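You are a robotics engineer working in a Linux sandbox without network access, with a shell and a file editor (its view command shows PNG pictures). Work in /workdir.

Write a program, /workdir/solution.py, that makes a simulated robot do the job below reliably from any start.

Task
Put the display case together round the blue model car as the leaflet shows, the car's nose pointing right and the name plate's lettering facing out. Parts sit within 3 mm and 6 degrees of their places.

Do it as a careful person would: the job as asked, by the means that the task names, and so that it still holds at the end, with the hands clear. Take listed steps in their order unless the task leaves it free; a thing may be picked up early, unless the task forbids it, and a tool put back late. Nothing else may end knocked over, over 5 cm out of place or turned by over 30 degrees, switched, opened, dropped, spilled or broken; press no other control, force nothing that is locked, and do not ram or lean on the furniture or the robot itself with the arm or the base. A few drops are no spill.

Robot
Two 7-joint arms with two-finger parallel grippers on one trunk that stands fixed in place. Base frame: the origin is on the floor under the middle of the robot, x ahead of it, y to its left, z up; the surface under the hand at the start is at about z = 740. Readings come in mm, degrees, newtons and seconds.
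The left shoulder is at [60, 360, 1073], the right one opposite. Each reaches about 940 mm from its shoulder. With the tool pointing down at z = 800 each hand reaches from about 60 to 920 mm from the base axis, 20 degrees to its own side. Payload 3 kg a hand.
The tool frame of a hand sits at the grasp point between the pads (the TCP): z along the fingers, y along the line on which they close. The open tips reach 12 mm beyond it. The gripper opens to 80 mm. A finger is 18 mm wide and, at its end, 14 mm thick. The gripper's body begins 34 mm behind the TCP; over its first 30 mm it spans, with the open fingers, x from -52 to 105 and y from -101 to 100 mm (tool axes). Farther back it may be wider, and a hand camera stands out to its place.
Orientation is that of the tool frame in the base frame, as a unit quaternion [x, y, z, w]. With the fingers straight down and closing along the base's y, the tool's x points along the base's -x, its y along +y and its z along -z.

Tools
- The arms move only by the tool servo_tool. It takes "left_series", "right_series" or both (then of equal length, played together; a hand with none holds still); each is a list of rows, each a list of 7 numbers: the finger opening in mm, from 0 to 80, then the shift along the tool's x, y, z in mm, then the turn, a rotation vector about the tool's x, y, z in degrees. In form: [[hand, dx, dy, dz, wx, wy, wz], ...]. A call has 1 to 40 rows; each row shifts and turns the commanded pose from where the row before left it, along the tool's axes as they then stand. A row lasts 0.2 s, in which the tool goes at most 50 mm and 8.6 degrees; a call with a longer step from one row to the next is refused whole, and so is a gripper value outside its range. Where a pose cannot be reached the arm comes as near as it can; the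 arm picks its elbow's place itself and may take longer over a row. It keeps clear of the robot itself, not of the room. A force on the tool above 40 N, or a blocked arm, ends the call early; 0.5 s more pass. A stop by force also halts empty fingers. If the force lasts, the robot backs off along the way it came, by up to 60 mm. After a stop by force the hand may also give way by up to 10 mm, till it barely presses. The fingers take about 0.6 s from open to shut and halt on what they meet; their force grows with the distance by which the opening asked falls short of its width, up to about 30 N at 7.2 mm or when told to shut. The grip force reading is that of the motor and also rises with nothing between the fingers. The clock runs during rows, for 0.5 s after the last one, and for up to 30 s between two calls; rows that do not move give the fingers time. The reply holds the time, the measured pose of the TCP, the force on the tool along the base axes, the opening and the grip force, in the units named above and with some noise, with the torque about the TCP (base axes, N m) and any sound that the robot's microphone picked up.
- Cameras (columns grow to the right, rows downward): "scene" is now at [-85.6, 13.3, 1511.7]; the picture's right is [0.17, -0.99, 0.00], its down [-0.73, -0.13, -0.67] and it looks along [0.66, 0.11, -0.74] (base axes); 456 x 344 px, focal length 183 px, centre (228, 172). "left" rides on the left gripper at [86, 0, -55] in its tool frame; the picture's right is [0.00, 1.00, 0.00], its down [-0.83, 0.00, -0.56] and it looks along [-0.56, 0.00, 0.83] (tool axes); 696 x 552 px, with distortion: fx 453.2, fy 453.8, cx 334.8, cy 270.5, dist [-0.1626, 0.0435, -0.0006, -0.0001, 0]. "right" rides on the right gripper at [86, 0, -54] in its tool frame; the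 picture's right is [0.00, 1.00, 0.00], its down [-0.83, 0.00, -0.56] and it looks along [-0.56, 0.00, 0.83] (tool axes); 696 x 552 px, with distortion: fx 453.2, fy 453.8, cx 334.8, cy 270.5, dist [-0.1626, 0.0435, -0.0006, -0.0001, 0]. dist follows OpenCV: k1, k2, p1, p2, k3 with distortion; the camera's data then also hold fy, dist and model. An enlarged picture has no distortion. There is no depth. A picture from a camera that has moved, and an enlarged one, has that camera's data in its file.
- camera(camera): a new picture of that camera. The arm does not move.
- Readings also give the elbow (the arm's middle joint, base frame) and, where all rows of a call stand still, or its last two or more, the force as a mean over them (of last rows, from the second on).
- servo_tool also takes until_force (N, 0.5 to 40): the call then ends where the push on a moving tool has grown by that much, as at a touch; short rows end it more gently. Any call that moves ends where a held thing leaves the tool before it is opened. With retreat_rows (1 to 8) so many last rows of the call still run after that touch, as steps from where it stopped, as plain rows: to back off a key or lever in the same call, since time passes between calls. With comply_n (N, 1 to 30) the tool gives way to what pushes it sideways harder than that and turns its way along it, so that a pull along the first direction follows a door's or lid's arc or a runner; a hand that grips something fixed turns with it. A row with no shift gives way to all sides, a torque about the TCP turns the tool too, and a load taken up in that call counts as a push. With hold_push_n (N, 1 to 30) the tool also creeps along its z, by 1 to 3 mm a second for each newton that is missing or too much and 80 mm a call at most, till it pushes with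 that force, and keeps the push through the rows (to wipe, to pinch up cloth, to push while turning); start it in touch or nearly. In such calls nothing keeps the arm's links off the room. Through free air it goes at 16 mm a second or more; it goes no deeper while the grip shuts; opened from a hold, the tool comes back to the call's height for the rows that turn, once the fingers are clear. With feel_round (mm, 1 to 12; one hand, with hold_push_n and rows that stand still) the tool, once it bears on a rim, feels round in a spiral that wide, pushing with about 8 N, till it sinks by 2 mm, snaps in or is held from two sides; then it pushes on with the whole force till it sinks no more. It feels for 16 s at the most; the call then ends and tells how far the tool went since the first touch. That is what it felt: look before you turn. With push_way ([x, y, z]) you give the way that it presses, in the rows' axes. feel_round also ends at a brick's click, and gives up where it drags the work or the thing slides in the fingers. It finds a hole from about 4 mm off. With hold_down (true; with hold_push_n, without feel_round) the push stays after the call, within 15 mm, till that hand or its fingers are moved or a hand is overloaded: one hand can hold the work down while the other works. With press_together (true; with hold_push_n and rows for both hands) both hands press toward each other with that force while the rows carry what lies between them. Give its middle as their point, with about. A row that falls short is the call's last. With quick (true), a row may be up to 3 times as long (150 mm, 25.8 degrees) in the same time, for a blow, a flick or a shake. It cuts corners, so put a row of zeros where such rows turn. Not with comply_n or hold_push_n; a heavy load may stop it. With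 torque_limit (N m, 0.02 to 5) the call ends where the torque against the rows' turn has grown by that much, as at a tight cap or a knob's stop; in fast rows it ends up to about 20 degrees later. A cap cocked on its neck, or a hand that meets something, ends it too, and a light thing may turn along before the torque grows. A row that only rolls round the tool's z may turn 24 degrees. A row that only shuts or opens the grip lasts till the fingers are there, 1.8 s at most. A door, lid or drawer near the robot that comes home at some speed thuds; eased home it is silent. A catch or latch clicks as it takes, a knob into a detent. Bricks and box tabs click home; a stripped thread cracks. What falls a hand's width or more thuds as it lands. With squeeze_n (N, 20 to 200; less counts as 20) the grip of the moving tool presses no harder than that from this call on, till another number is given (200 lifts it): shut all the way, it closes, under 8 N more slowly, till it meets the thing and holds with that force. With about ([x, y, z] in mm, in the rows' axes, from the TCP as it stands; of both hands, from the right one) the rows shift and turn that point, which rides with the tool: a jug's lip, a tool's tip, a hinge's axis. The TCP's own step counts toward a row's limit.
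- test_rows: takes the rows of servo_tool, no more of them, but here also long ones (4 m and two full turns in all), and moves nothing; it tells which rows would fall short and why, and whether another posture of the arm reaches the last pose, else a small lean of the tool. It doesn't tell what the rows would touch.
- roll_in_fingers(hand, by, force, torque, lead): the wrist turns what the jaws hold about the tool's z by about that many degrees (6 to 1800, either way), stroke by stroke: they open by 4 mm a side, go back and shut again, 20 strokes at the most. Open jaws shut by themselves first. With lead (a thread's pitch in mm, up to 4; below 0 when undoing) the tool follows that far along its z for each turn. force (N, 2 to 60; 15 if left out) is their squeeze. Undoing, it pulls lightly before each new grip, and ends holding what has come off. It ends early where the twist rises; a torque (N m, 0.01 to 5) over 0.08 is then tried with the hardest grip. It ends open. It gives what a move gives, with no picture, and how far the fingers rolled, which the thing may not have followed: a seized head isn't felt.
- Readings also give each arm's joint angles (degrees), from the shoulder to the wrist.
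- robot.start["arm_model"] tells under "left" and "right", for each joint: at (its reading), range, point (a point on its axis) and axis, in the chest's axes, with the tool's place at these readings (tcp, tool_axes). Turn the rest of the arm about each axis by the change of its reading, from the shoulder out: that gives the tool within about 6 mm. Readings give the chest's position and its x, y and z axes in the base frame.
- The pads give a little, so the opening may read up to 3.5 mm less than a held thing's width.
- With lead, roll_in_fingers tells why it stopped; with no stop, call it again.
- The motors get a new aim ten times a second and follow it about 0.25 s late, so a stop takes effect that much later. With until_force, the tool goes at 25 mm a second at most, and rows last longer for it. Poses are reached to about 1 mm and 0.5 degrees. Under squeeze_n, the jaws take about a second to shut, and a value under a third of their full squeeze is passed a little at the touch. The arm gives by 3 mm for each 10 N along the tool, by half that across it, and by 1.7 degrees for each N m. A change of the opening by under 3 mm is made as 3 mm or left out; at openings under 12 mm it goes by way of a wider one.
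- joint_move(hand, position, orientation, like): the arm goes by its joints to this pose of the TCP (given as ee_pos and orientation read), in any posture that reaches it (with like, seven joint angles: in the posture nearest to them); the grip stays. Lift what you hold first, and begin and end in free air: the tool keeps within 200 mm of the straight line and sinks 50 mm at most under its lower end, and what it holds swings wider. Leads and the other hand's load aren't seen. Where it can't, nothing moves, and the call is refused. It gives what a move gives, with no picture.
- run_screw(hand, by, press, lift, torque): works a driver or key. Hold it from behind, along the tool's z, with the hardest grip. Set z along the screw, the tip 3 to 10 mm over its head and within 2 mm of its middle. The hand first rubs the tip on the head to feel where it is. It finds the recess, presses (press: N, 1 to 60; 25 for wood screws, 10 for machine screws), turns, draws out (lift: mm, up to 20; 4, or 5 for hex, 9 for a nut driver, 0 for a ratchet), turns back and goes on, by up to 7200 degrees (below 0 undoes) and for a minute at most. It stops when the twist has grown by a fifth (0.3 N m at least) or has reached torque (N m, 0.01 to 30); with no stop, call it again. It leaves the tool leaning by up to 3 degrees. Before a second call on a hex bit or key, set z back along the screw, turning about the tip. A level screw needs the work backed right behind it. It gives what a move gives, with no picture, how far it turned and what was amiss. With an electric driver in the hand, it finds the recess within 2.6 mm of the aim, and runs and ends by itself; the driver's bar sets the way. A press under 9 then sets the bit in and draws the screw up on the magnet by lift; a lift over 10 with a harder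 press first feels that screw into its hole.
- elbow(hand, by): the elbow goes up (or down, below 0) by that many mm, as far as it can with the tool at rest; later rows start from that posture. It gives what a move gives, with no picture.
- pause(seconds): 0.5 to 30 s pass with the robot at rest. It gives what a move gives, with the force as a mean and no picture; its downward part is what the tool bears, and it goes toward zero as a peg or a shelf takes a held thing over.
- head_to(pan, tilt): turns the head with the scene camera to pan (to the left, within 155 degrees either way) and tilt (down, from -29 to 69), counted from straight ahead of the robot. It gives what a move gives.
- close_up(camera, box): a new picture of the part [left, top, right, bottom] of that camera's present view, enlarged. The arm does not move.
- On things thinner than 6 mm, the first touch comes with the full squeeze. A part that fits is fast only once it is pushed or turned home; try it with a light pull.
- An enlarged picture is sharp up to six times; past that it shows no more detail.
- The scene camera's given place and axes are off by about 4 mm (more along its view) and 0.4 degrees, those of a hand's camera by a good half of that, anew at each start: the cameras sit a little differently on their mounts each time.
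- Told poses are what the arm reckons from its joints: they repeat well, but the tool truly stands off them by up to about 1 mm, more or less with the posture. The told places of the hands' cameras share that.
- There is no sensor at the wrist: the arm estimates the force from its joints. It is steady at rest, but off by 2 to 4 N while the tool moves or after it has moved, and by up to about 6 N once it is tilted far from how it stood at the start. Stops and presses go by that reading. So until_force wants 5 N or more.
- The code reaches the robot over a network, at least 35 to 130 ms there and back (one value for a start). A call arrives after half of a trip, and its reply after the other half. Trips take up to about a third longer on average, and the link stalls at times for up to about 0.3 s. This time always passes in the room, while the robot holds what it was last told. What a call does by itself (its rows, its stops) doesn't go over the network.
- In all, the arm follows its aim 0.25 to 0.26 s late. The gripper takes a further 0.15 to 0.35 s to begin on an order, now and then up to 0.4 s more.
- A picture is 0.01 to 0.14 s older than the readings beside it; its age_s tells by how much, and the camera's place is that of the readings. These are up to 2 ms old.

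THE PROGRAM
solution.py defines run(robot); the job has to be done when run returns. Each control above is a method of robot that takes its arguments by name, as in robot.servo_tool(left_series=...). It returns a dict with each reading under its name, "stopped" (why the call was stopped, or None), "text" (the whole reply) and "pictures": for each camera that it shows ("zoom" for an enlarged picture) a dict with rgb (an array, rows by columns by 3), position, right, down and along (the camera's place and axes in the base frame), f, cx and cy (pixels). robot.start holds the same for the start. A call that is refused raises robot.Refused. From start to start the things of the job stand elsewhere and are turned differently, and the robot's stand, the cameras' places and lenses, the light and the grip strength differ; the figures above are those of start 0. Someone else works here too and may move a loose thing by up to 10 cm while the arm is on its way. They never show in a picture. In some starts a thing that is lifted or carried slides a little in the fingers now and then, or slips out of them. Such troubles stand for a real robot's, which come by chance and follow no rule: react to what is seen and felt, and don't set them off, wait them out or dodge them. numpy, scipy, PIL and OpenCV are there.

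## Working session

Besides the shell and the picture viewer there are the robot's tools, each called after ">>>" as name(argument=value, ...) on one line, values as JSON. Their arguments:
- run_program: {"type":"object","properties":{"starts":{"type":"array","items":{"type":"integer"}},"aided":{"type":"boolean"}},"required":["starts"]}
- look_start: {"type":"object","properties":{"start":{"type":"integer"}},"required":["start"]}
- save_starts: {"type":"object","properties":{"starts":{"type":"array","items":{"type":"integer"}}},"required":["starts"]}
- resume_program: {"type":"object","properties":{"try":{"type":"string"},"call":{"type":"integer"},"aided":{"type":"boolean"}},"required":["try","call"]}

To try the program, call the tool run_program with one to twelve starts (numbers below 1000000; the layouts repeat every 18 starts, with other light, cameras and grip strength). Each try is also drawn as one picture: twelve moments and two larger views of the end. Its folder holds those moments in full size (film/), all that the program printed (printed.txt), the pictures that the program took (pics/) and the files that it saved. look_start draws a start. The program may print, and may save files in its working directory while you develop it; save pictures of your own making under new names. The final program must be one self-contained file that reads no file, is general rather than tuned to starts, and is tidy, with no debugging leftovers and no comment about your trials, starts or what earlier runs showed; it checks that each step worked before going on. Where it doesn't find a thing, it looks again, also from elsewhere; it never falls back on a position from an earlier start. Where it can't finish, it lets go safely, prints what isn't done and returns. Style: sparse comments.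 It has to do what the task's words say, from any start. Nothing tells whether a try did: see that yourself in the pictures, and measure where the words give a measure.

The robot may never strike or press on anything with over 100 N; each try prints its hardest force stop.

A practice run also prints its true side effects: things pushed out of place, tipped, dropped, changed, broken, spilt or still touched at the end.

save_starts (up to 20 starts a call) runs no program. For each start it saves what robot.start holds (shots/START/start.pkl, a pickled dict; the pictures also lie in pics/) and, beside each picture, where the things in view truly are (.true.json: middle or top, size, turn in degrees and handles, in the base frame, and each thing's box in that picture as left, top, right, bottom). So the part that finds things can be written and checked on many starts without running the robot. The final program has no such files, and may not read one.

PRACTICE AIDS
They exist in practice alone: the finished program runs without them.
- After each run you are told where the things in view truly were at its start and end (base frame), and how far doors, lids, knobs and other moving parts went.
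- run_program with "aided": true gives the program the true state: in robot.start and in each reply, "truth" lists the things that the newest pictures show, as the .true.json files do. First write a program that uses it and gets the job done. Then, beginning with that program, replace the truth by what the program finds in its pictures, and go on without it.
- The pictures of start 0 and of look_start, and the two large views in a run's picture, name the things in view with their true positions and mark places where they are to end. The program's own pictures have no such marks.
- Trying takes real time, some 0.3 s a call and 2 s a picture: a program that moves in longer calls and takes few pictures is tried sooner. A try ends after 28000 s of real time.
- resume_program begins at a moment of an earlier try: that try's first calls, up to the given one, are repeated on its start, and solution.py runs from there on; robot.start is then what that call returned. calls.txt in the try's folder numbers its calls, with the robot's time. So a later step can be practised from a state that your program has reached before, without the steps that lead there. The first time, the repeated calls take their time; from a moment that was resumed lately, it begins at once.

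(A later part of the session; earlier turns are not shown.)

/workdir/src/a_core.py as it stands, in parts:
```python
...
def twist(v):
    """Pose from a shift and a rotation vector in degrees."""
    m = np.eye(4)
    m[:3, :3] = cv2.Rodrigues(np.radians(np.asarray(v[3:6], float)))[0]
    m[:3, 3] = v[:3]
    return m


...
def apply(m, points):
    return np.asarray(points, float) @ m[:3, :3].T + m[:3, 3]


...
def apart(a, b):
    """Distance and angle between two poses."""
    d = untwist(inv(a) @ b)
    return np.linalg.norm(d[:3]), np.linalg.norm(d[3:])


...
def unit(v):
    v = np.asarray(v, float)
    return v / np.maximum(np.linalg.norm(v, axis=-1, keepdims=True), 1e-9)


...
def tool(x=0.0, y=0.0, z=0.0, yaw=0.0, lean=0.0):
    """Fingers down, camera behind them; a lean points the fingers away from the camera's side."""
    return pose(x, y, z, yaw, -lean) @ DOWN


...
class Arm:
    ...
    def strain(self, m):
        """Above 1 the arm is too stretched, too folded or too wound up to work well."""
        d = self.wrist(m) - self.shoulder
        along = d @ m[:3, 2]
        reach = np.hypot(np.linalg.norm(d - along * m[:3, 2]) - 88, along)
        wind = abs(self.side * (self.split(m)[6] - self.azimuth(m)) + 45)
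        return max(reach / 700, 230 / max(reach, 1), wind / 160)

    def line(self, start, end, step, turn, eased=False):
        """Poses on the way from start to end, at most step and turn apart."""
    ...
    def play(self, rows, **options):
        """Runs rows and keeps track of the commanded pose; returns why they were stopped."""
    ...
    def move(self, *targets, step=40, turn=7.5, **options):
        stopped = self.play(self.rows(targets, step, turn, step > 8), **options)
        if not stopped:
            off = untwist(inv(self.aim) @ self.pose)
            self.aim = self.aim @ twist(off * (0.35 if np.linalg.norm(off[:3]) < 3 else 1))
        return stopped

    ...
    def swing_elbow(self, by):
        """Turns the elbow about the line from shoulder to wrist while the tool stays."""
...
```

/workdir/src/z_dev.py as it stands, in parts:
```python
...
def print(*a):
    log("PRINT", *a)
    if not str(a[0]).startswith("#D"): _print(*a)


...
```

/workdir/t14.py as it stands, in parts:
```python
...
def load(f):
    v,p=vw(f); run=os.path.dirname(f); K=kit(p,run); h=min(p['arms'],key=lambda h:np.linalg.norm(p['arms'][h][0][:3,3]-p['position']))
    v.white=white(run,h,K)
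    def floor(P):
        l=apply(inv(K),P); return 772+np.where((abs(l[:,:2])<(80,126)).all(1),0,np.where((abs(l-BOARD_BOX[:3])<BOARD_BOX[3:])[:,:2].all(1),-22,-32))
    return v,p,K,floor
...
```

```bash
cd /workdir && python3 -c "
import pickle,numpy as np
np.set_printoptions(precision=3,suppress=True,linewidth=200)
s=pickle.load(open('shots/0/start.pkl','rb'))
m=s['arm_model']
print(m.keys())
for k,v in m['right'].items(): print(k,np.array(v).tolist())
print(s['right_joint angles'], s['chest position'], s['chest axes'])
"; cat tab2.py | head -30; python3 tab2.py | cut -c1-200
```

```text
dict_keys(['left', 'right'])
at [24.67, -5.31, 5.12, 126.0, 0.52, 59.29, 29.45]
range [[-164.0, 164.0], [-99.0, 99.0], [-164.0, 164.0], [6.0, 174.0], [-164.0, 164.0], [-33.0, 179.0], [-209.0, 119.0]]
point [[60.0, -360.0, 0.0], [60.0, -360.0, 0.0], [33.4, -372.2, 314.6], [104.7, -331.4, 322.3], [428.4, -147.4, 197.1], [428.4, -147.4, 197.1], [505.0, -104.1, 90.1]]
axis [[0.0, 0.0, 1.0], [-0.4174, 0.9087, 0.0], [-0.0841, -0.0386, 0.9957], [-0.4965, 0.868, -0.0083], [0.7484, 0.4232, -0.5107], [-0.4924, 0.8704, -0.0004], [0.0003, -0.0003, -1.0]]
slides [False, False, False, False, False, False, False]
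tcp [505.0, -104.2, -9.9]
tool_axes [[-1.0, -0.0009, -0.0003], [-0.0009, 1.0, -0.0003], [0.0003, -0.0003, -1.0]]
[24.7, -5.3, 5.1, 126.0, 0.5, 59.3, 29.4] [-0.1, 0.1, 1073.0] [[1.0, 0.0004, 0.0], [-0.0004, 1.0, 0.0], [0.0, 0.0, 1.0]]
import json,glob
for n in range(18):
    T={}
    for f in glob.glob(f'shots/{n}/pics/*.true.json'):
        d=json.load(open(f)); d=d if isinstance(d,list) else d.get('things',d)
        for t in d: T[t['name']+str(t['centre'])]=t
    g=lambda s:[t for t in T.values() if s in t['name']]
    K=g('plinth')[0]['centre']
    o=f'{n:2d} K {K[0]:.0f},{K[1]:.0f}'
    for s in('car','lid','name plate'):
        for t in g(s): o+=f" | {s[-5:]} {t['centre'][0]-K[0]:.0f},{t['centre'][1]-K[1]:.0f},{t['centre'][2]:.0f} yaw {t['yaw']:.0f} t{t['tilt']}"
    print(o)
print(set(t['name'] for n in range(18) for f in glob.glob(f'shots/{n}/pics/*.true.json') for t in json.load(open(f))))
 0 K 507,115 | car 34,-300,774 yaw 0 t0 | lid 46,330,766 yaw -138 t0 | plate -17,168,759 yaw 0 t0
 1 K 457,115 | car 77,-377,769 yaw -133 t5 | lid 112,337,766 yaw 110 t0 | plate 43,170,759 yaw -2 t0
 2 K 657,115 | car -4,-372,769 yaw -113 t5 | lid -13,298,766 yaw -10 t0 | plate -31,161,759 yaw -9 t0
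 3 K 607,15 | car 89,-356,769 yaw -100 t5 | lid -1,351,765 yaw -19 t4 | plate -17,168,759 yaw 0 t0
 4 K 607,-35 | car 41,-350,769 yaw -86 t5 | lid -35,351,764 yaw 165 t4 | plate -54,178,759 yaw -19 t0
 5 K 657,115 | car 67,-363,769 yaw 126 t5 | lid -16,352,766 yaw 103 t4 | plate -17,168,759 yaw 0 t0
 6 K 507,15 | car 34,-300,774 yaw 0 t0 | lid 120,328,765 yaw 13 t4 | plate -35,187,759 yaw 178 t0
 7 K 457,115 | car 14,-371,769 yaw 47 t5 | lid 29,366,765 yaw 144 t4 | plate -17,168,759 yaw 0 t0
 8 K 557,15 | car 9,-372,769 yaw -97 t5 | lid -56,296,766 yaw 173 t4 | plate -17,168,759 yaw 0 t0
 9 K 457,15 | car 5,-379,769 yaw 114 t5 | lid 3,334,764 yaw 5 t5 | plate -64,178,759 yaw -142 t0
10 K 607,65 | car 34,-300,774 yaw 0 t0 | lid 70,325,766 yaw -6 t0 | plate 2,208,759 yaw -25 t0
11 K 557,115 | car 29,-368,774 yaw 156 t10 | lid 30,337,766 yaw -129 t0 | plate 10,164,759 yaw 167 t0
12 K 557,15 | car -28,-325,774 yaw -146 t0 | lid 59,364,765 yaw 9 t6 | plate -92,223,759 yaw -176 t0
13 K 607,65 | car 13,-367,770 yaw -165 t9 | lid 81,337,766 yaw 2 t0 | plate -88,164,759 yaw 171 t0
14 K 657,115 | car 104,-364,769 yaw 67 t5 | lid 38,303,766 yaw 6 t0 | plate -17,168,759 yaw 0 t0
15 K 657,65 | car 33,-300,774 yaw 0 t0 | lid -18,271,766 yaw 3 t0 | plate -76,166,759 yaw -6 t0
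16 K 507,115 | car 99,-352,769 yaw -95 t5 | lid -57,323,765 yaw -10 t4 | plate -124,109,746 yaw 85 t90
17 K 557,115 | car 59,-358,774 yaw -155 t0 | lid 83,338,766 yaw -150 t0 | plate -17,168,759 yaw 0 t0Traceback (most recent call last):
  File "/workdir/tab2.py", line 13, in <module>
    print(set(t['name'] for n in range(18) for f in glob.glob(f'shots/{n}/pics/*.true.json') for t in json.load(open(f))))
          ~~~^^^^^^^^^^^^^^^^^^^^^^^^^^^^^^^^^^^^^^^^^^^^^^^^^^^^^^^^^^^^^^^^^^^^^^^^^^^^^^^^^^^^^^^^^^^^^^^^^^^^^^^^^^^^
  File "/workdir/tab2.py", line 13, in <genexpr>
    print(set(t['name'] for n in range(18) for f in glob.glob(f'shots/{n}/pics/*.true.json') for t in json.load(open(f))))
              ~^^^^^^^^
TypeError: string indices must be integers, not 'str'
```

```bash
cd /workdir && cat build.sh && cat src/a_core.py > solution.py && cat >> solution.py <<'E'
def chain(p): return list(zip(p[:-1],p[1:]))
import pickle
def run(robot):
    L,R=Arm(robot,"left"),Arm(robot,"right"); L.other,R.other=R,L
    L.move(tool(430,560,1050))
    rng=np.random.default_rng(1); out=[]
    for i in range(70):
        while True:
            t=tool(rng.uniform(330,720),rng.uniform(-380,120),rng.uniform(930,1080),rng.uniform(-150,150),rng.choice([0,0,0,20,-15]))
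            if R.strain(t)<0.95: break
        for m in R.line(R.aim,t,260,70):
            q0,a0=R.joints,R.aim
            rows=R.rows([m],40,7.5,True)
            s=R.move(m)
            out.append((q0,a0,rows,R.joints,R.pose,R.elbow,s))
        if i%10==9:
            q0=R.joints; R.swing_elbow(rng.choice([-25,25])); out.append((q0,R.aim,None,R.joints,R.pose,R.elbow,None))
            q0=R.joints; R.play([[80,0,0,0,0,0,0]]*10); out.append((q0,R.aim,[[80,0,0,0,0,0,0]]*10,R.joints,R.pose,R.elbow,None))
    pickle.dump((robot.start["arm_model"],out),open("kin.pkl","wb"))
E
```

```text
#!/bin/bash
# build.sh dev | final
cd /workdir
if [ "$1" = final ]; then cat src/[a-y]_*.py | grep -v '#D$' > solution.py; else cat src/[a-z]_*.py > solution.py; fi
python3 -m py_compile solution.py && wc -l solution.py
```

>>> run_program(starts=[4], aided=true)

```text
start 4: the program ran to its end; ended at 406 s after 171 calls; force stops 0; side effects: none; picture: runs/020_start4/film.png
truly, at the start (base frame, mm): slotted corner post middle [765.0, 55.0, 793.0], turned -90.0 degrees; slotted corner post middle [765.0, 5.0, 793.0], turned -90.0 degrees; slotted corner post middle [765.0, -45.0, 793.0], turned -90.0 degrees; slotted corner post middle [765.0, -95.0, 793.0], turned -90.0 degrees; blue model car middle [648.0, -385.0, 769.0], turned -86.0 degrees; long clear pane middle [640.0, -210.0, 784.0], turned 0.0 degrees; long clear pane middle [640.0, -250.0, 784.0], turned 0.0 degrees; short clear pane middle [752.0, 150.0, 784.0], turned 0.0 degrees; short clear pane middle [752.0, 110.0, 784.0], turned 0.0 degrees; clear case lid middle [572.0, 316.0, 764.0], turned 165.0 degrees; name plate middle [553.0, 143.0, 759.0], turned -19.0 degrees; case plinth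 middle [607.0, -35.0, 765.0], turned -90.0 degrees; display case project board middle [660.0, -45.0, 754.0], turned -90.0 degrees
truly, at the end (base frame, mm): slotted corner post middle [765.0, 55.0, 793.0], turned -90.0 degrees; slotted corner post middle [765.0, 5.0, 793.0], turned -90.0 degrees; slotted corner post middle [765.0, -45.0, 793.0], turned -90.0 degrees; slotted corner post middle [765.0, -95.0, 793.0], turned -90.0 degrees; blue model car middle [648.0, -385.0, 769.0], turned -86.0 degrees; long clear pane middle [640.0, -210.0, 784.0], turned 0.0 degrees; long clear pane middle [640.0, -250.0, 784.0], turned 0.0 degrees; short clear pane middle [752.0, 150.0, 784.0], turned 0.0 degrees; short clear pane middle [752.0, 110.0, 784.0], turned 0.0 degrees; clear case lid middle [572.0, 316.0, 764.0], turned 165.0 degrees; name plate middle [553.0, 143.0, 759.0], turned -19.0 degrees; case plinth middle [607.0, -35.0, 765.0], turned -90.0 degrees; display case project board middle [660.0, -45.0, 754.0], turned -90.0 degrees; display case leaflet middle [981.0, -83.0, 873.0], turned -93.0 degrees; folded blue t-shirt middle [760.0, 653.0, 771.0], turned -89.0 degrees
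```

```bash
cd /workdir && cat > k1.py <<'E'
from lib import *
model,out=pickle.load(open('runs/020_start4/kin.pkl','rb'))
m=model['right']; at=np.array(m['at']); P=np.array(m['point'])+(0,0,1073); A=unit(m['axis'])
T0=np.eye(4); T0[:3,:3]=np.array(m['tool_axes']).T; T0[:3,3]=np.array(m['tcp'])+(0,0,1073)
def fk(q):
    T=np.eye(4); pts=[];ax=[]
    for p,a,d in zip(P,A,q-at):
        pts.append(apply(T,p)); ax.append(T[:3,:3]@a)
        S=twist(np.r_[0,0,0,a*d]); S[:3,3]=p-S[:3,:3]@p; T=T@S
    return T@T0,np.array(pts),np.array(ax)
def jac(q):
    T,p,a=fk(q); return T,np.vstack([np.cross(a,T[:3,3]-p).T*np.pi/180,a.T]),p
def step(q,t,W):
    for _ in range(2):
        T,J,p=jac(q); e=np.r_[t[:3,3]-T[:3,3],Rotation.from_matrix(t[:3,:3]@T[:3,:3].T).as_rotvec(degrees=True)]
        q=q+W*(np.linalg.pinv(J*W)@e)
    return q
if __name__=='__main__':
  for q0,a0,rows,q1,p1,el,s in out:
    T,p,_=fk(q1)
    if rows is None: print('swing',q0,q1); continue
    q=q0;a=a0
    for r in rows: a=a@twist(r[1:]); q=step(q,a,np.ones(7))
    J=jac(q)[1]; n=np.linalg.svd(J)[2][-1]; n*=np.sign(n[2])
    print(len(rows),np.round(q1),'null err %.1f'%((q1-q)@n),'elb',np.round(el),np.round(fk(q)[1][3]-el),s or '')
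E
python3 k1.py | cut -c1-140 | head -130
```

```text
11 [ 20.  -1.  12. 129.   0.  52. -35.] null err 0.4 elb [ 125. -317. 1390.] [ 0. -0.  0.] 
11 [ 26.  27.  21. 102. -12.  54. -83.] null err 0.6 elb [ 238. -242. 1320.] [-0.  0.  0.] 
10 [ 31.  19.  13. 109.  -5.  52. -28.] null err 0.8 elb [ 203. -253. 1347.] [-0.  1. -1.] 
10 [ 35.  12.   7. 116.  -2.  52.  28.] null err 0.7 elb [ 171. -269. 1366.] [-0.  1.  0.] 
11 [ 39. -12.  12. 141.   3.  51. 100.] null err 1.6 elb [  59. -338. 1399.] [ 2. -0. -0.] 
8 [ 24. -10.   7. 152. -32.  32.  87.] null err 1.4 elb [  80. -341. 1398.] [ 1. -0.  0.] 
10 [ 25. -31.  -7. 153.  -4.  58.  87.] null err -3.3 elb [ -19. -408. 1386.] [-1.  6.  1.] 
7 [ 31. -32. -17. 150. -10.  61.  52.] null err -0.9 elb [ -13. -431. 1383.] [0. 2. 1.] 
7 [ 37. -33. -26. 147. -15.  64.  17.] null err -0.5 elb [  -6. -454. 1379.] [1. 2. 1.] 
11 [ 56.  -9. -29. 131.  -5.  57. -35.] null err 3.7 elb [ 106. -364. 1396.] [ 2. -2.  0.] 
11 [ 58.  18. -25. 103.   9.  60. -95.] null err -1.7 elb [ 180. -233. 1349.] [ 1. -2.  0.] 
9 [  58.   -4.  -20.  132.   -1.   51. -138.] null err 2.6 elb [ 115. -326. 1393.] [ 0. -1.  0.] 
9 [  63.  -26.  -23.  155.  -13.   50. -178.] null err -2.5 elb [  55. -439. 1390.] [-3.  3.  1.] 
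9 [  59.   -9.  -27.  142.    3.   44. -157.] null err 0.9 elb [ 103. -362. 1397.] [ 1.  0. -0.] 
9 [  54.    9.  -29.  124.   24.   48. -135.] null err 2.1 elb [ 164. -286. 1374.] [-1.  1. -0.] 
9 [  48.   28.  -32.  100.   41.   60. -105.] null err -1.0 elb [ 235. -233. 1318.] [ 0. -1.  0.] 
9 [ 72.  37. -42.  92.  12.  68. -62.] null err -0.7 elb [ 188. -149. 1287.] [ 1. -1.  1.] 
swing [ 71.7  37.4 -42.   91.7  12.3  68.1 -62. ] [ 78.1  41.7 -51.2  91.4  19.8  69.6 -66.4]
10 [ 78.  42. -51.  91.  20.  70. -66.] null err 0.2 elb [ 174. -130. 1275.] [ 1.  0. -1.] 
9 [110. -11. -55. 127. -10.  59. -52.] null err 4.0 elb [ 127. -348. 1392.] [ 4. -3. -0.] 
7 [ 93. -17. -58. 141. -18.  50. -30.] null err 1.7 elb [ 132. -405. 1388.] [ 1. -2. -0.] 
7 [ 88.  -2. -74. 142.  -3.  38. -27.] null err 1.1 elb [ 140. -350. 1390.] [-0. -1. -1.] 
6 [ 61.  20. -51. 123.  47.  35. -66.] null err 2.4 elb [ 192. -257. 1354.] [-1.  4. -2.] 
7 [ 74.  34. -54. 107.  41.  48. -18.] null err -1.2 elb [ 184. -169. 1307.] [ 1. -2.  1.] 
7 [ 69.  54. -50.  71.  40.  73.  26.] null err 1.8 elb [ 220. -113. 1215.] [-2.  1. -1.] 
7 [ 82.  39. -54. 100.  31.  66.  -6.] null err -2.9 elb [ 160. -136. 1289.] [ 3. -4.  3.] 
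7 [ 90.  23. -59. 122.  16.  62. -31.] null err 0.7 elb [ 130. -199. 1348.] [-1.  2. -1.] 
11 [ 87.  28. -72. 121.  26.  58.   2.] null err -0.3 elb [ 148. -195. 1341.] [ 0. -0. -0.] 
11 [ 71.  37. -74. 112.  40.  63.  35.] null err 1.1 elb [ 203. -190. 1312.] [ 0.  2. -1.] 
7 [ 117.   36. -117.  141.   36.   63.   12.] null err 5.5 elb [  54. -187. 1350.] [ -2. -14.   8.] 
9 [ 125.   26. -116.  136.   37.   53.  -16.] null err -0.0 elb [  59. -230. 1373.] [-0.  1. -1.] 
9 [ 128.   14. -110.  131.   32.   39.  -43.] null err 0.5 elb [  90. -274. 1387.] [ 2. -2. -0.] 
11 [ 129.   27. -114.  142.   49.   51.   -2.] null err -0.6 elb [  48. -227. 1371.] [ 0.  1. -1.] 
11 [ 126.   35. -113.  153.   56.   62.   44.] null err -0.4 elb [  30. -190. 1350.] [-0.  2. -1.] 
6 [103.  31. -82. 130.  48.  56.  45.] null err -2.7 elb [ 100. -173. 1338.] [ 3. -7.  4.] 
6 [ 80.  45. -62.  98.  44.  65.  42.] null err 1.4 elb [ 174. -124. 1268.] [-2.  2. -2.] 
swing [ 80.5  45.4 -62.3  98.4  44.1  64.6  41.7] [ 82.2  47.8 -65.3  98.3  47.4  66.2  40.2]
10 [ 82.  48. -65.  98.  47.  66.  40.] null err 0.1 elb [ 169. -115. 1260.] [ 0. -0. -0.] 
10 [ 80.  35. -62. 107.  43.  62.  -9.] null err -1.0 elb [ 169. -164. 1310.] [-0. -2.  2.] 
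10 [ 75.  22. -58. 114.  37.  59. -58.] null err 0.7 elb [ 168. -226. 1351.] [-0.  0. -0.] 
10 [  69.   11.  -54.  119.   34.   58. -106.] null err -0.1 elb [ 161. -285. 1374.] [1. 0. 0.] 
10 [ 72.  -4. -56. 132.  19.  52. -45.] null err 4.5 elb [ 132. -358. 1391.] [ 1. -3.  1.] 
10 [ 61. -16. -46. 144.   6.  50.  16.] null err -0.7 elb [  97. -415. 1393.] [-1.  0.  0.] 
10 [ 45. -24. -32. 155.   2.  50.  70.] null err 0.4 elb [  46. -437. 1390.] [1. 0. 0.] 
7 [ 57.  -2. -26. 131.   8.  52.  54.] null err 3.9 elb [ 125. -325. 1391.] [ 0. -1.  0.] 
7 [ 60.  24. -23.  93.  10.  65.  35.] null err -3.3 elb [ 186. -202. 1330.] [ 3. -4.  1.] 
7 [ 55.   6. -27. 124.   4.  50.  25.] null err 2.9 elb [ 151. -295. 1380.] [ 0.  2. -1.] 
7 [ 44.  -4. -34. 142.  -3.  41.  11.] null err 3.0 elb [ 127. -359. 1393.] [ 1. -0. -0.] 
6 [ 43.  21. -36.  96.  12.  82.  -4.] null err -4.3 elb [ 221. -275. 1344.] [ 1. -5.  1.] 
10 [ 37.  24. -26.  97.  12.  70. -49.] null err 2.1 elb [ 238. -273. 1333.] [-0.  2. -1.] 
10 [ 32.  28. -19.  96.  10.  58. -94.] null err -1.0 elb [ 258. -268. 1316.] [ 1. -2.  0.] 
9 [ 43.  16. -22. 114.  12.  55. -44.] null err 2.3 elb [ 197. -273. 1357.] [-1.  2. -1.] 
9 [ 52.   6. -20. 128.  14.  52.  10.] null err 2.1 elb [ 148. -293. 1380.] [0. 1. 0.] 
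9 [ 58.  -2. -14. 138.  19.  49.  62.] null err 1.9 elb [ 115. -311. 1391.] [1. 0. 0.] 
8 [ 48.   2. -21. 124.   8.  58.  20.] null err 2.2 elb [ 141. -312. 1386.] [-0. -1.  0.] 
8 [ 37.  14. -23. 101.   6.  67. -25.] null err 2.2 elb [ 199. -295. 1361.] [-1.  1.  0.] 
8 [ 46.  10. -25. 115.  -5.  50.  21.] null err 1.3 elb [ 176. -290. 1370.] [-0.  0.  0.] 
8 [ 58.  12. -32. 124. -19.  37.  73.] null err -3.7 elb [ 167. -270. 1368.] [ 2. -3.  1.] 
6 [ 61.   7. -23. 120.   1.  51.  75.] null err 1.7 elb [ 143. -275. 1377.] [-1.  1.  0.] 
6 [ 64.   8. -15. 113.  20.  60.  81.] null err 1.9 elb [ 134. -257. 1374.] [-1.  1. -0.] 
swing [ 63.9   8.4 -14.8 112.7  19.9  60.4  81.1] [ 40.6   8.3   9.5 112.9  16.   59.3  83.7]
10 [ 41.   8.   9. 113.  16.  59.  84.] null err -0.1 elb [ 147. -268. 1374.] [ 0.  0. -0.] 
12 [ 34.   4.  10. 118.  13.  64.  15.] null err 0.8 elb [ 138. -290. 1382.] [0. 0. 0.] 
12 [ 29.   1.   8. 122.   8.  68. -53.] null err 0.8 elb [ 132. -306. 1387.] [-0. -0.  0.] 
12 [  25.   -0.    6.  125.    3.   71. -121.] null err 0.7 elb [ 129. -319. 1390.] [ 1.  0. -1.] 
12 [  21.   -0.    2.  127.   -4.   73. -190.] null err 0.6 elb [ 133. -328. 1390.] [ 0.  0. -0.] 
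9 [  27.    8.    6.  117.   -5.   72. -132.] null err 0.5 elb [ 169. -294. 1374.] [-1. -0.  0.] 
9 [ 38.  19.   3. 104.  -6.  72. -77.] null err -3.0 elb [ 200. -244. 1345.] [ 1. -4. -0.] 
9 [ 48.  32.  -1.  85.  -6.  76. -25.] null err 1.0 elb [ 221. -183. 1295.] [-1.  0.  1.] 
8 [ 36.  20.  -8.  99.  -3.  66. -24.] null err 1.6 elb [ 218. -261. 1341.] [-1.  2.  0.] 
8 [ 24.  23. -17.  90.   7.  68. -26.] null err -2.5 elb [ 249. -303. 1333.] [-1. -3.  1.] 
7 [ 32.  -4. -12. 126.  -1.  57. -11.] null err 2.2 elb [ 121. -342. 1393.] [ 0. -1.  1.] 
9 [ 35.  12. -10. 109.   2.  59.  40.] null err 0.9 elb [ 187. -289. 1365.] [0. 1. 0.] 
9 [ 42.  30. -16.  85.   8.  66.  89.] null err -3.4 elb [ 243. -224. 1307.] [ 2. -4.  1.] 
9 [ 39.  -8. -18. 134.  -6.  44.  50.] null err 1.7 elb [ 101. -359. 1397.] [ 1. -1. -0.] 
9 [ 28. -48. -28. 162. -26.  44.  10.] null err -0.1 elb [ -87. -484. 1337.] [1. 1. 1.] 
9 [ 49. -28. -37. 151. -26.  41. -21.] null err 0.3 elb [  40. -459. 1383.] [-1. -1. -0.] 
9 [ 69.  -5. -48. 136.  -7.  40. -69.] null err 3.5 elb [ 128. -354. 1392.] [ 0. -2.  0.] 
9 [  64.   20.  -40.  115.   17.   50. -120.] null err -1.0 elb [ 181. -230. 1347.] [ 1. -2.  0.] 
8 [ 78.   6. -47. 131.   0.  51. -70.] null err 4.1 elb [ 137. -286. 1382.] [-1.  2. -1.] 
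8 [ 84. -10. -46. 144. -16.  58. -16.] null err -3.5 elb [ 119. -364. 1394.] [-2.  4.  1.] 
10 [ 67. -22. -40. 154. -24.  54.  34.] null err 1.1 elb [  86. -434. 1390.] [ 1. -2. -0.] 
10 [ 48. -30. -36. 162. -28.  50.  76.] null err -0.7 elb [  29. -469. 1379.] [-1.  2.  1.] 
10 [ 30. -35. -34. 166. -26.  47. 112.] null err 0.2 elb [ -25. -462. 1371.] [-0. -0.  0.] 
10 [ 49. -33. -42. 157. -27.  52.  64.] null err 0.2 elb [  23. -487. 1372.] [0. 1. 0.] 
10 [ 68. -31. -52. 146. -29.  57.  15.] null err -0.7 elb [  78. -494. 1370.] [-1.  2.  1.] 
10 [ 89. -29. -65. 135. -30.  63. -37.] null err 0.9 elb [ 132. -486. 1366.] [ 1. -2. -2.] 
10 [112. -34. -78. 121. -36.  71. -87.] null err -1.5 elb [ 196. -483. 1343.] [-2.  2.  2.] 
swing [111.8 -34.5 -77.8 121.3 -36.2  71.1 -86.6] [103.4 -19.5 -74.8 122.7 -21.4  64.2 -97.1]
10 [104. -20. -75. 123. -22.  64. -97.] null err -0.2 elb [ 157. -425. 1378.] [0. 1. 0.] 
8 [ 141.  -27. -101.  108.  -28.   69. -126.] null err 2.0 elb [ 234. -395. 1347.] [-3.  4.  3.] 
8 [ 164.  -47. -104.   87.  -46.   82. -155.] null err 9.0 elb [ 318. -352. 1274.] [-12.   9.  13.] 
10 [ 146.  -33. -101.  105.  -34.   71. -104.] null err 0.3 elb [ 260. -396. 1329.] [-0.  1.  0.] 
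10 [122. -15. -91. 120. -17.  60. -62.] null err 0.2 elb [ 174. -386. 1378.] [-0.  1.  0.] 
10 [ 88. -18. -64. 131. -18.  58.  -8.] null err -0.6 elb [ 132. -423. 1385.] [-1.  1.  0.] 
10 [ 66. -23. -50. 140. -21.  57.  44.] null err 1.5 elb [  88. -453. 1385.] [ 1. -4. -1.] 
10 [ 47. -27. -42. 147. -22.  55.  92.] null err 0.2 elb [  40. -462. 1383.] [ 1.  0. -0.] 
9 [ 59. -29. -50. 150. -28.  53.  54.] null err -1.4 elb [  58. -484. 1375.] [-1.  2.  1.] 
9 [ 70. -31. -59. 152. -35.  51.  15.] null err -0.4 elb [  84. -504. 1365.] [-1.  1.  1.] 
9 [ 83. -34. -68. 153. -42.  50. -23.] null err -0.1 elb [ 118. -518. 1353.] [-1. -1. -1.] 
7 [ 81. -43. -84. 138. -39.  43. -33.] null err 0.6 elb [ 107. -580. 1310.] [-0. -1. -1.] 
11 [ 74. -25. -62. 140. -22.  46.  27.] null err -0.5 elb [ 104. -475. 1375.] [-0.  0.  1.] 
11 [ 69. -14. -41. 132. -11.  60.  90.] null err 1.4 elb [ 104. -397. 1394.] [ 1. -1.  0.] 
10 [ 81. -16. -48. 136. -14.  56.  39.] null err -2.7 elb [ 115. -403. 1392.] [-2.  3.  1.] 
10 [ 92. -16. -54. 138. -16.  53. -12.] null err 1.4 elb [ 128. -397. 1390.] [ 1. -3. -0.] 
10 [108. -16. -64. 140. -19.  49. -63.] null err -2.3 elb [ 147. -389. 1386.] [-3.  3.  1.] 
10 [ 127.  -18.  -78.  140.  -24.   47. -112.] null err -0.8 elb [ 172. -374. 1379.] [-1.  0.  1.] 
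10 [ 146.  -27.  -92.  138.  -37.   48. -156.] null err -0.1 elb [ 226. -372. 1354.] [ 0. -0. -0.] 
10 [ 136.  -19.  -91.  139.  -23.   43. -122.] null err 1.0 elb [ 191. -373. 1372.] [-1.  2.  0.] 
10 [ 136.  -11. -101.  136.   -8.   44.  -88.] null err 0.5 elb [ 171. -354. 1380.] [ 1. -0. -0.] 
10 [ 144.  -14. -116.  130.   -6.   48.  -43.] null err 3.2 elb [ 193. -366. 1371.] [-2.  4.  1.] 
10 [ 145.  -21. -124.  121.   -9.   54.    5.] null err 10.9 elb [ 227. -393. 1352.] [-7. 16.  5.] 
10 [ 145.  -29. -128.  109.  -13.   62.   56.] null err 16.1 elb [ 261. -421. 1323.] [-6. 26. 10.] 
10 [ 136.  -32. -113.  117.  -21.   56.   13.] null err 1.5 elb [ 251. -439. 1326.] [-1.  3.  2.] 
10 [ 132.  -38. -102.  122.  -34.   54.  -25.] null err -0.1 elb [ 257. -460. 1313.] [ 1. -1. -1.] 
10 [133. -46. -95. 124. -47.  55. -64.] null err -0.3 elb [ 277. -473. 1289.] [ 0. -1. -1.] 
10 [ 138.  -51.  -91.  125.  -59.   56. -104.] null err -1.0 elb [ 299. -466. 1269.] [ 2. -1. -2.] 
10 [ 145.  -56.  -89.  124.  -69.   59. -147.] null err -0.1 elb [ 320. -441. 1253.] [ 0. -0. -1.] 
12 [ 130.  -50.  -89.  129.  -56.   57. -100.] null err -0.6 elb [ 279. -491. 1277.] [ 2. -1. -2.] 
11 [119. -41. -90. 130. -42.  56. -58.] null err -0.5 elb [ 233. -503. 1310.] [ 1. -2. -1.] 
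12 [114. -30. -98. 128. -26.  58. -18.] null err 0.3 elb [ 203. -478. 1342.] [0. 1. 0.] 
12 [ 123.  -24. -116.  120.  -19.   65.   28.] null err 1.8 elb [ 211. -456. 1346.] [-2.  5.  3.] 
11 [111. -25. -96. 128. -23.  67. -17.] null err -1.1 elb [ 188. -462. 1356.] [ 1. -3. -2.] 
11 [111. -37. -83. 131. -33.  75. -55.] null err 0.1 elb [ 202. -501. 1331.] [0. 1. 0.] 
11 [122. -48. -79. 130. -39.  85. -96.] null err -1.0 elb [ 246. -508. 1297.] [ 1. -2. -3.] 
11 [ 136.  -58.  -77.  126.  -43.   95. -136.] null err 0.1 elb [ 302. -480. 1256.] [-0. -0.  0.] 
swing [ 136.4  -58.   -77.1  126.3  -42.9   95.4 -136.5] [ 133.   -46.7  -78.   127.4  -35.7   88.9 -143.1]
10 [ 133.  -47.  -78.  127.  -36.   89. -143.] null err 0.1 elb [ 268. -465. 1302.] [-0.  1.  0.] 
11 [100. -45. -58. 143. -33.  82. -96.] null err 0.7 elb [ 161. -539. 1327.] [ 2. -0. -1.] 
11 [ 71. -54. -43. 154. -33.  81. -50.] null err -0.8 elb [  40. -588. 1306.] [-1.  3.  3.] 
```

```bash
cd /workdir && cat > k2.py <<'E'
from k1 import *
def swings(q,sign,n,st=8):
    T=fk(q)[0]; out=[q]; prev=None
    for _ in range(n):
        v=np.linalg.svd(jac(q)[1])[2][-1]; v=v*np.sign(v@prev if prev is not None else sign*v[2]); prev=v
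        q=step(q+st*v,T,np.ones(7)); out.append(q)
    return out
for q0,a0,rows,q1,p1,el,s in out[::12]:
    S=swings(q1,1,8); T=fk(q1)[0]
    print(np.round(q1),[tuple(np.round(apart(fk((S[0]+S[k])/2)[0],T),1).tolist()) for k in (2,3,4,6,8)],np.round(fk(S[4])[1][3]-el))
E
python3 k2.py
```

```text
[ 20.  -1.  12. 129.   0.  52. -35.] [(0.0, 0.0), (0.1, 0.0), (0.2, 0.0), (0.6, 0.1), (1.5, 0.2)] [-1.  2.  0.]
[  63.  -26.  -23.  155.  -13.   50. -178.] [(0.7, 0.1), (1.5, 0.1), (2.6, 0.2), (5.7, 0.5), (10.1, 0.9)] [-34.  38.   5.]
[ 69.  54. -50.  71.  40.  73.  26.] [(2.1, 0.3), (4.6, 0.6), (8.1, 1.0), (17.6, 2.1), (30.0, 3.5)] [ 22. -33.  24.]
[ 82.  48. -65.  98.  47.  66.  40.] [(2.3, 0.3), (5.1, 0.7), (9.0, 1.2), (19.6, 2.5), (32.9, 4.2)] [ 24. -49.  37.]
[ 43.  21. -36.  96.  12.  82.  -4.] [(1.2, 0.1), (2.5, 0.3), (4.2, 0.5), (8.6, 1.1), (14.5, 1.8)] [  6. -32.   5.]
[ 41.   8.  10. 113.  16.  59.  84.] [(0.5, 0.1), (1.1, 0.1), (2.1, 0.2), (5.6, 0.6), (12.3, 1.4)] [ 14. -11.  -1.]
[ 35.  12. -10. 109.   2.  59.  40.] [(0.6, 0.1), (1.3, 0.1), (2.3, 0.3), (5.5, 0.6), (10.7, 1.2)] [  9. -19.   0.]
[ 49. -33. -42. 157. -27.  52.  64.] [(1.0, 0.1), (2.0, 0.2), (3.5, 0.3), (7.2, 0.6), (12.0, 1.0)] [-13.  60.  17.]
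[ 47. -27. -42. 147. -22.  55.  92.] [(1.1, 0.1), (2.2, 0.2), (3.8, 0.4), (7.7, 0.7), (12.6, 1.2)] [-7. 53. 12.]
[ 136.  -19.  -91.  139.  -23.   43. -122.] [(0.7, 0.2), (1.6, 0.4), (3.0, 0.8), (7.4, 1.9), (13.7, 3.4)] [ 61. -58. -44.]
[114. -30. -98. 128. -26.  58. -18.] [(1.1, 0.3), (2.5, 0.6), (4.4, 1.0), (9.6, 2.3), (16.8, 4.0)] [ 25. -72. -63.]
[ 60. -13. -26. 141.  -7.  51.  40.] [(0.5, 0.1), (1.1, 0.1), (1.9, 0.2), (4.1, 0.4), (7.2, 0.7)] [-15.  22.   1.]
[ 46. -18. -13. 152.  -6.  46.   1.] [(0.5, 0.1), (1.2, 0.1), (2.2, 0.2), (4.9, 0.5), (9.2, 0.9)] [-21.  31.   1.]
[23. 20. 31. 93. -8. 85. 11.] [(1.3, 0.2), (3.2, 0.4), (6.2, 0.8), (15.6, 2.0), (29.9, 4.0)] [ 33. -23. -11.]
[   2.   18.   20.  107.   15.   61. -112.] [(1.1, 0.1), (2.7, 0.3), (5.1, 0.6), (13.1, 1.6), (26.0, 3.2)] [ 14. -35.  -7.]
```

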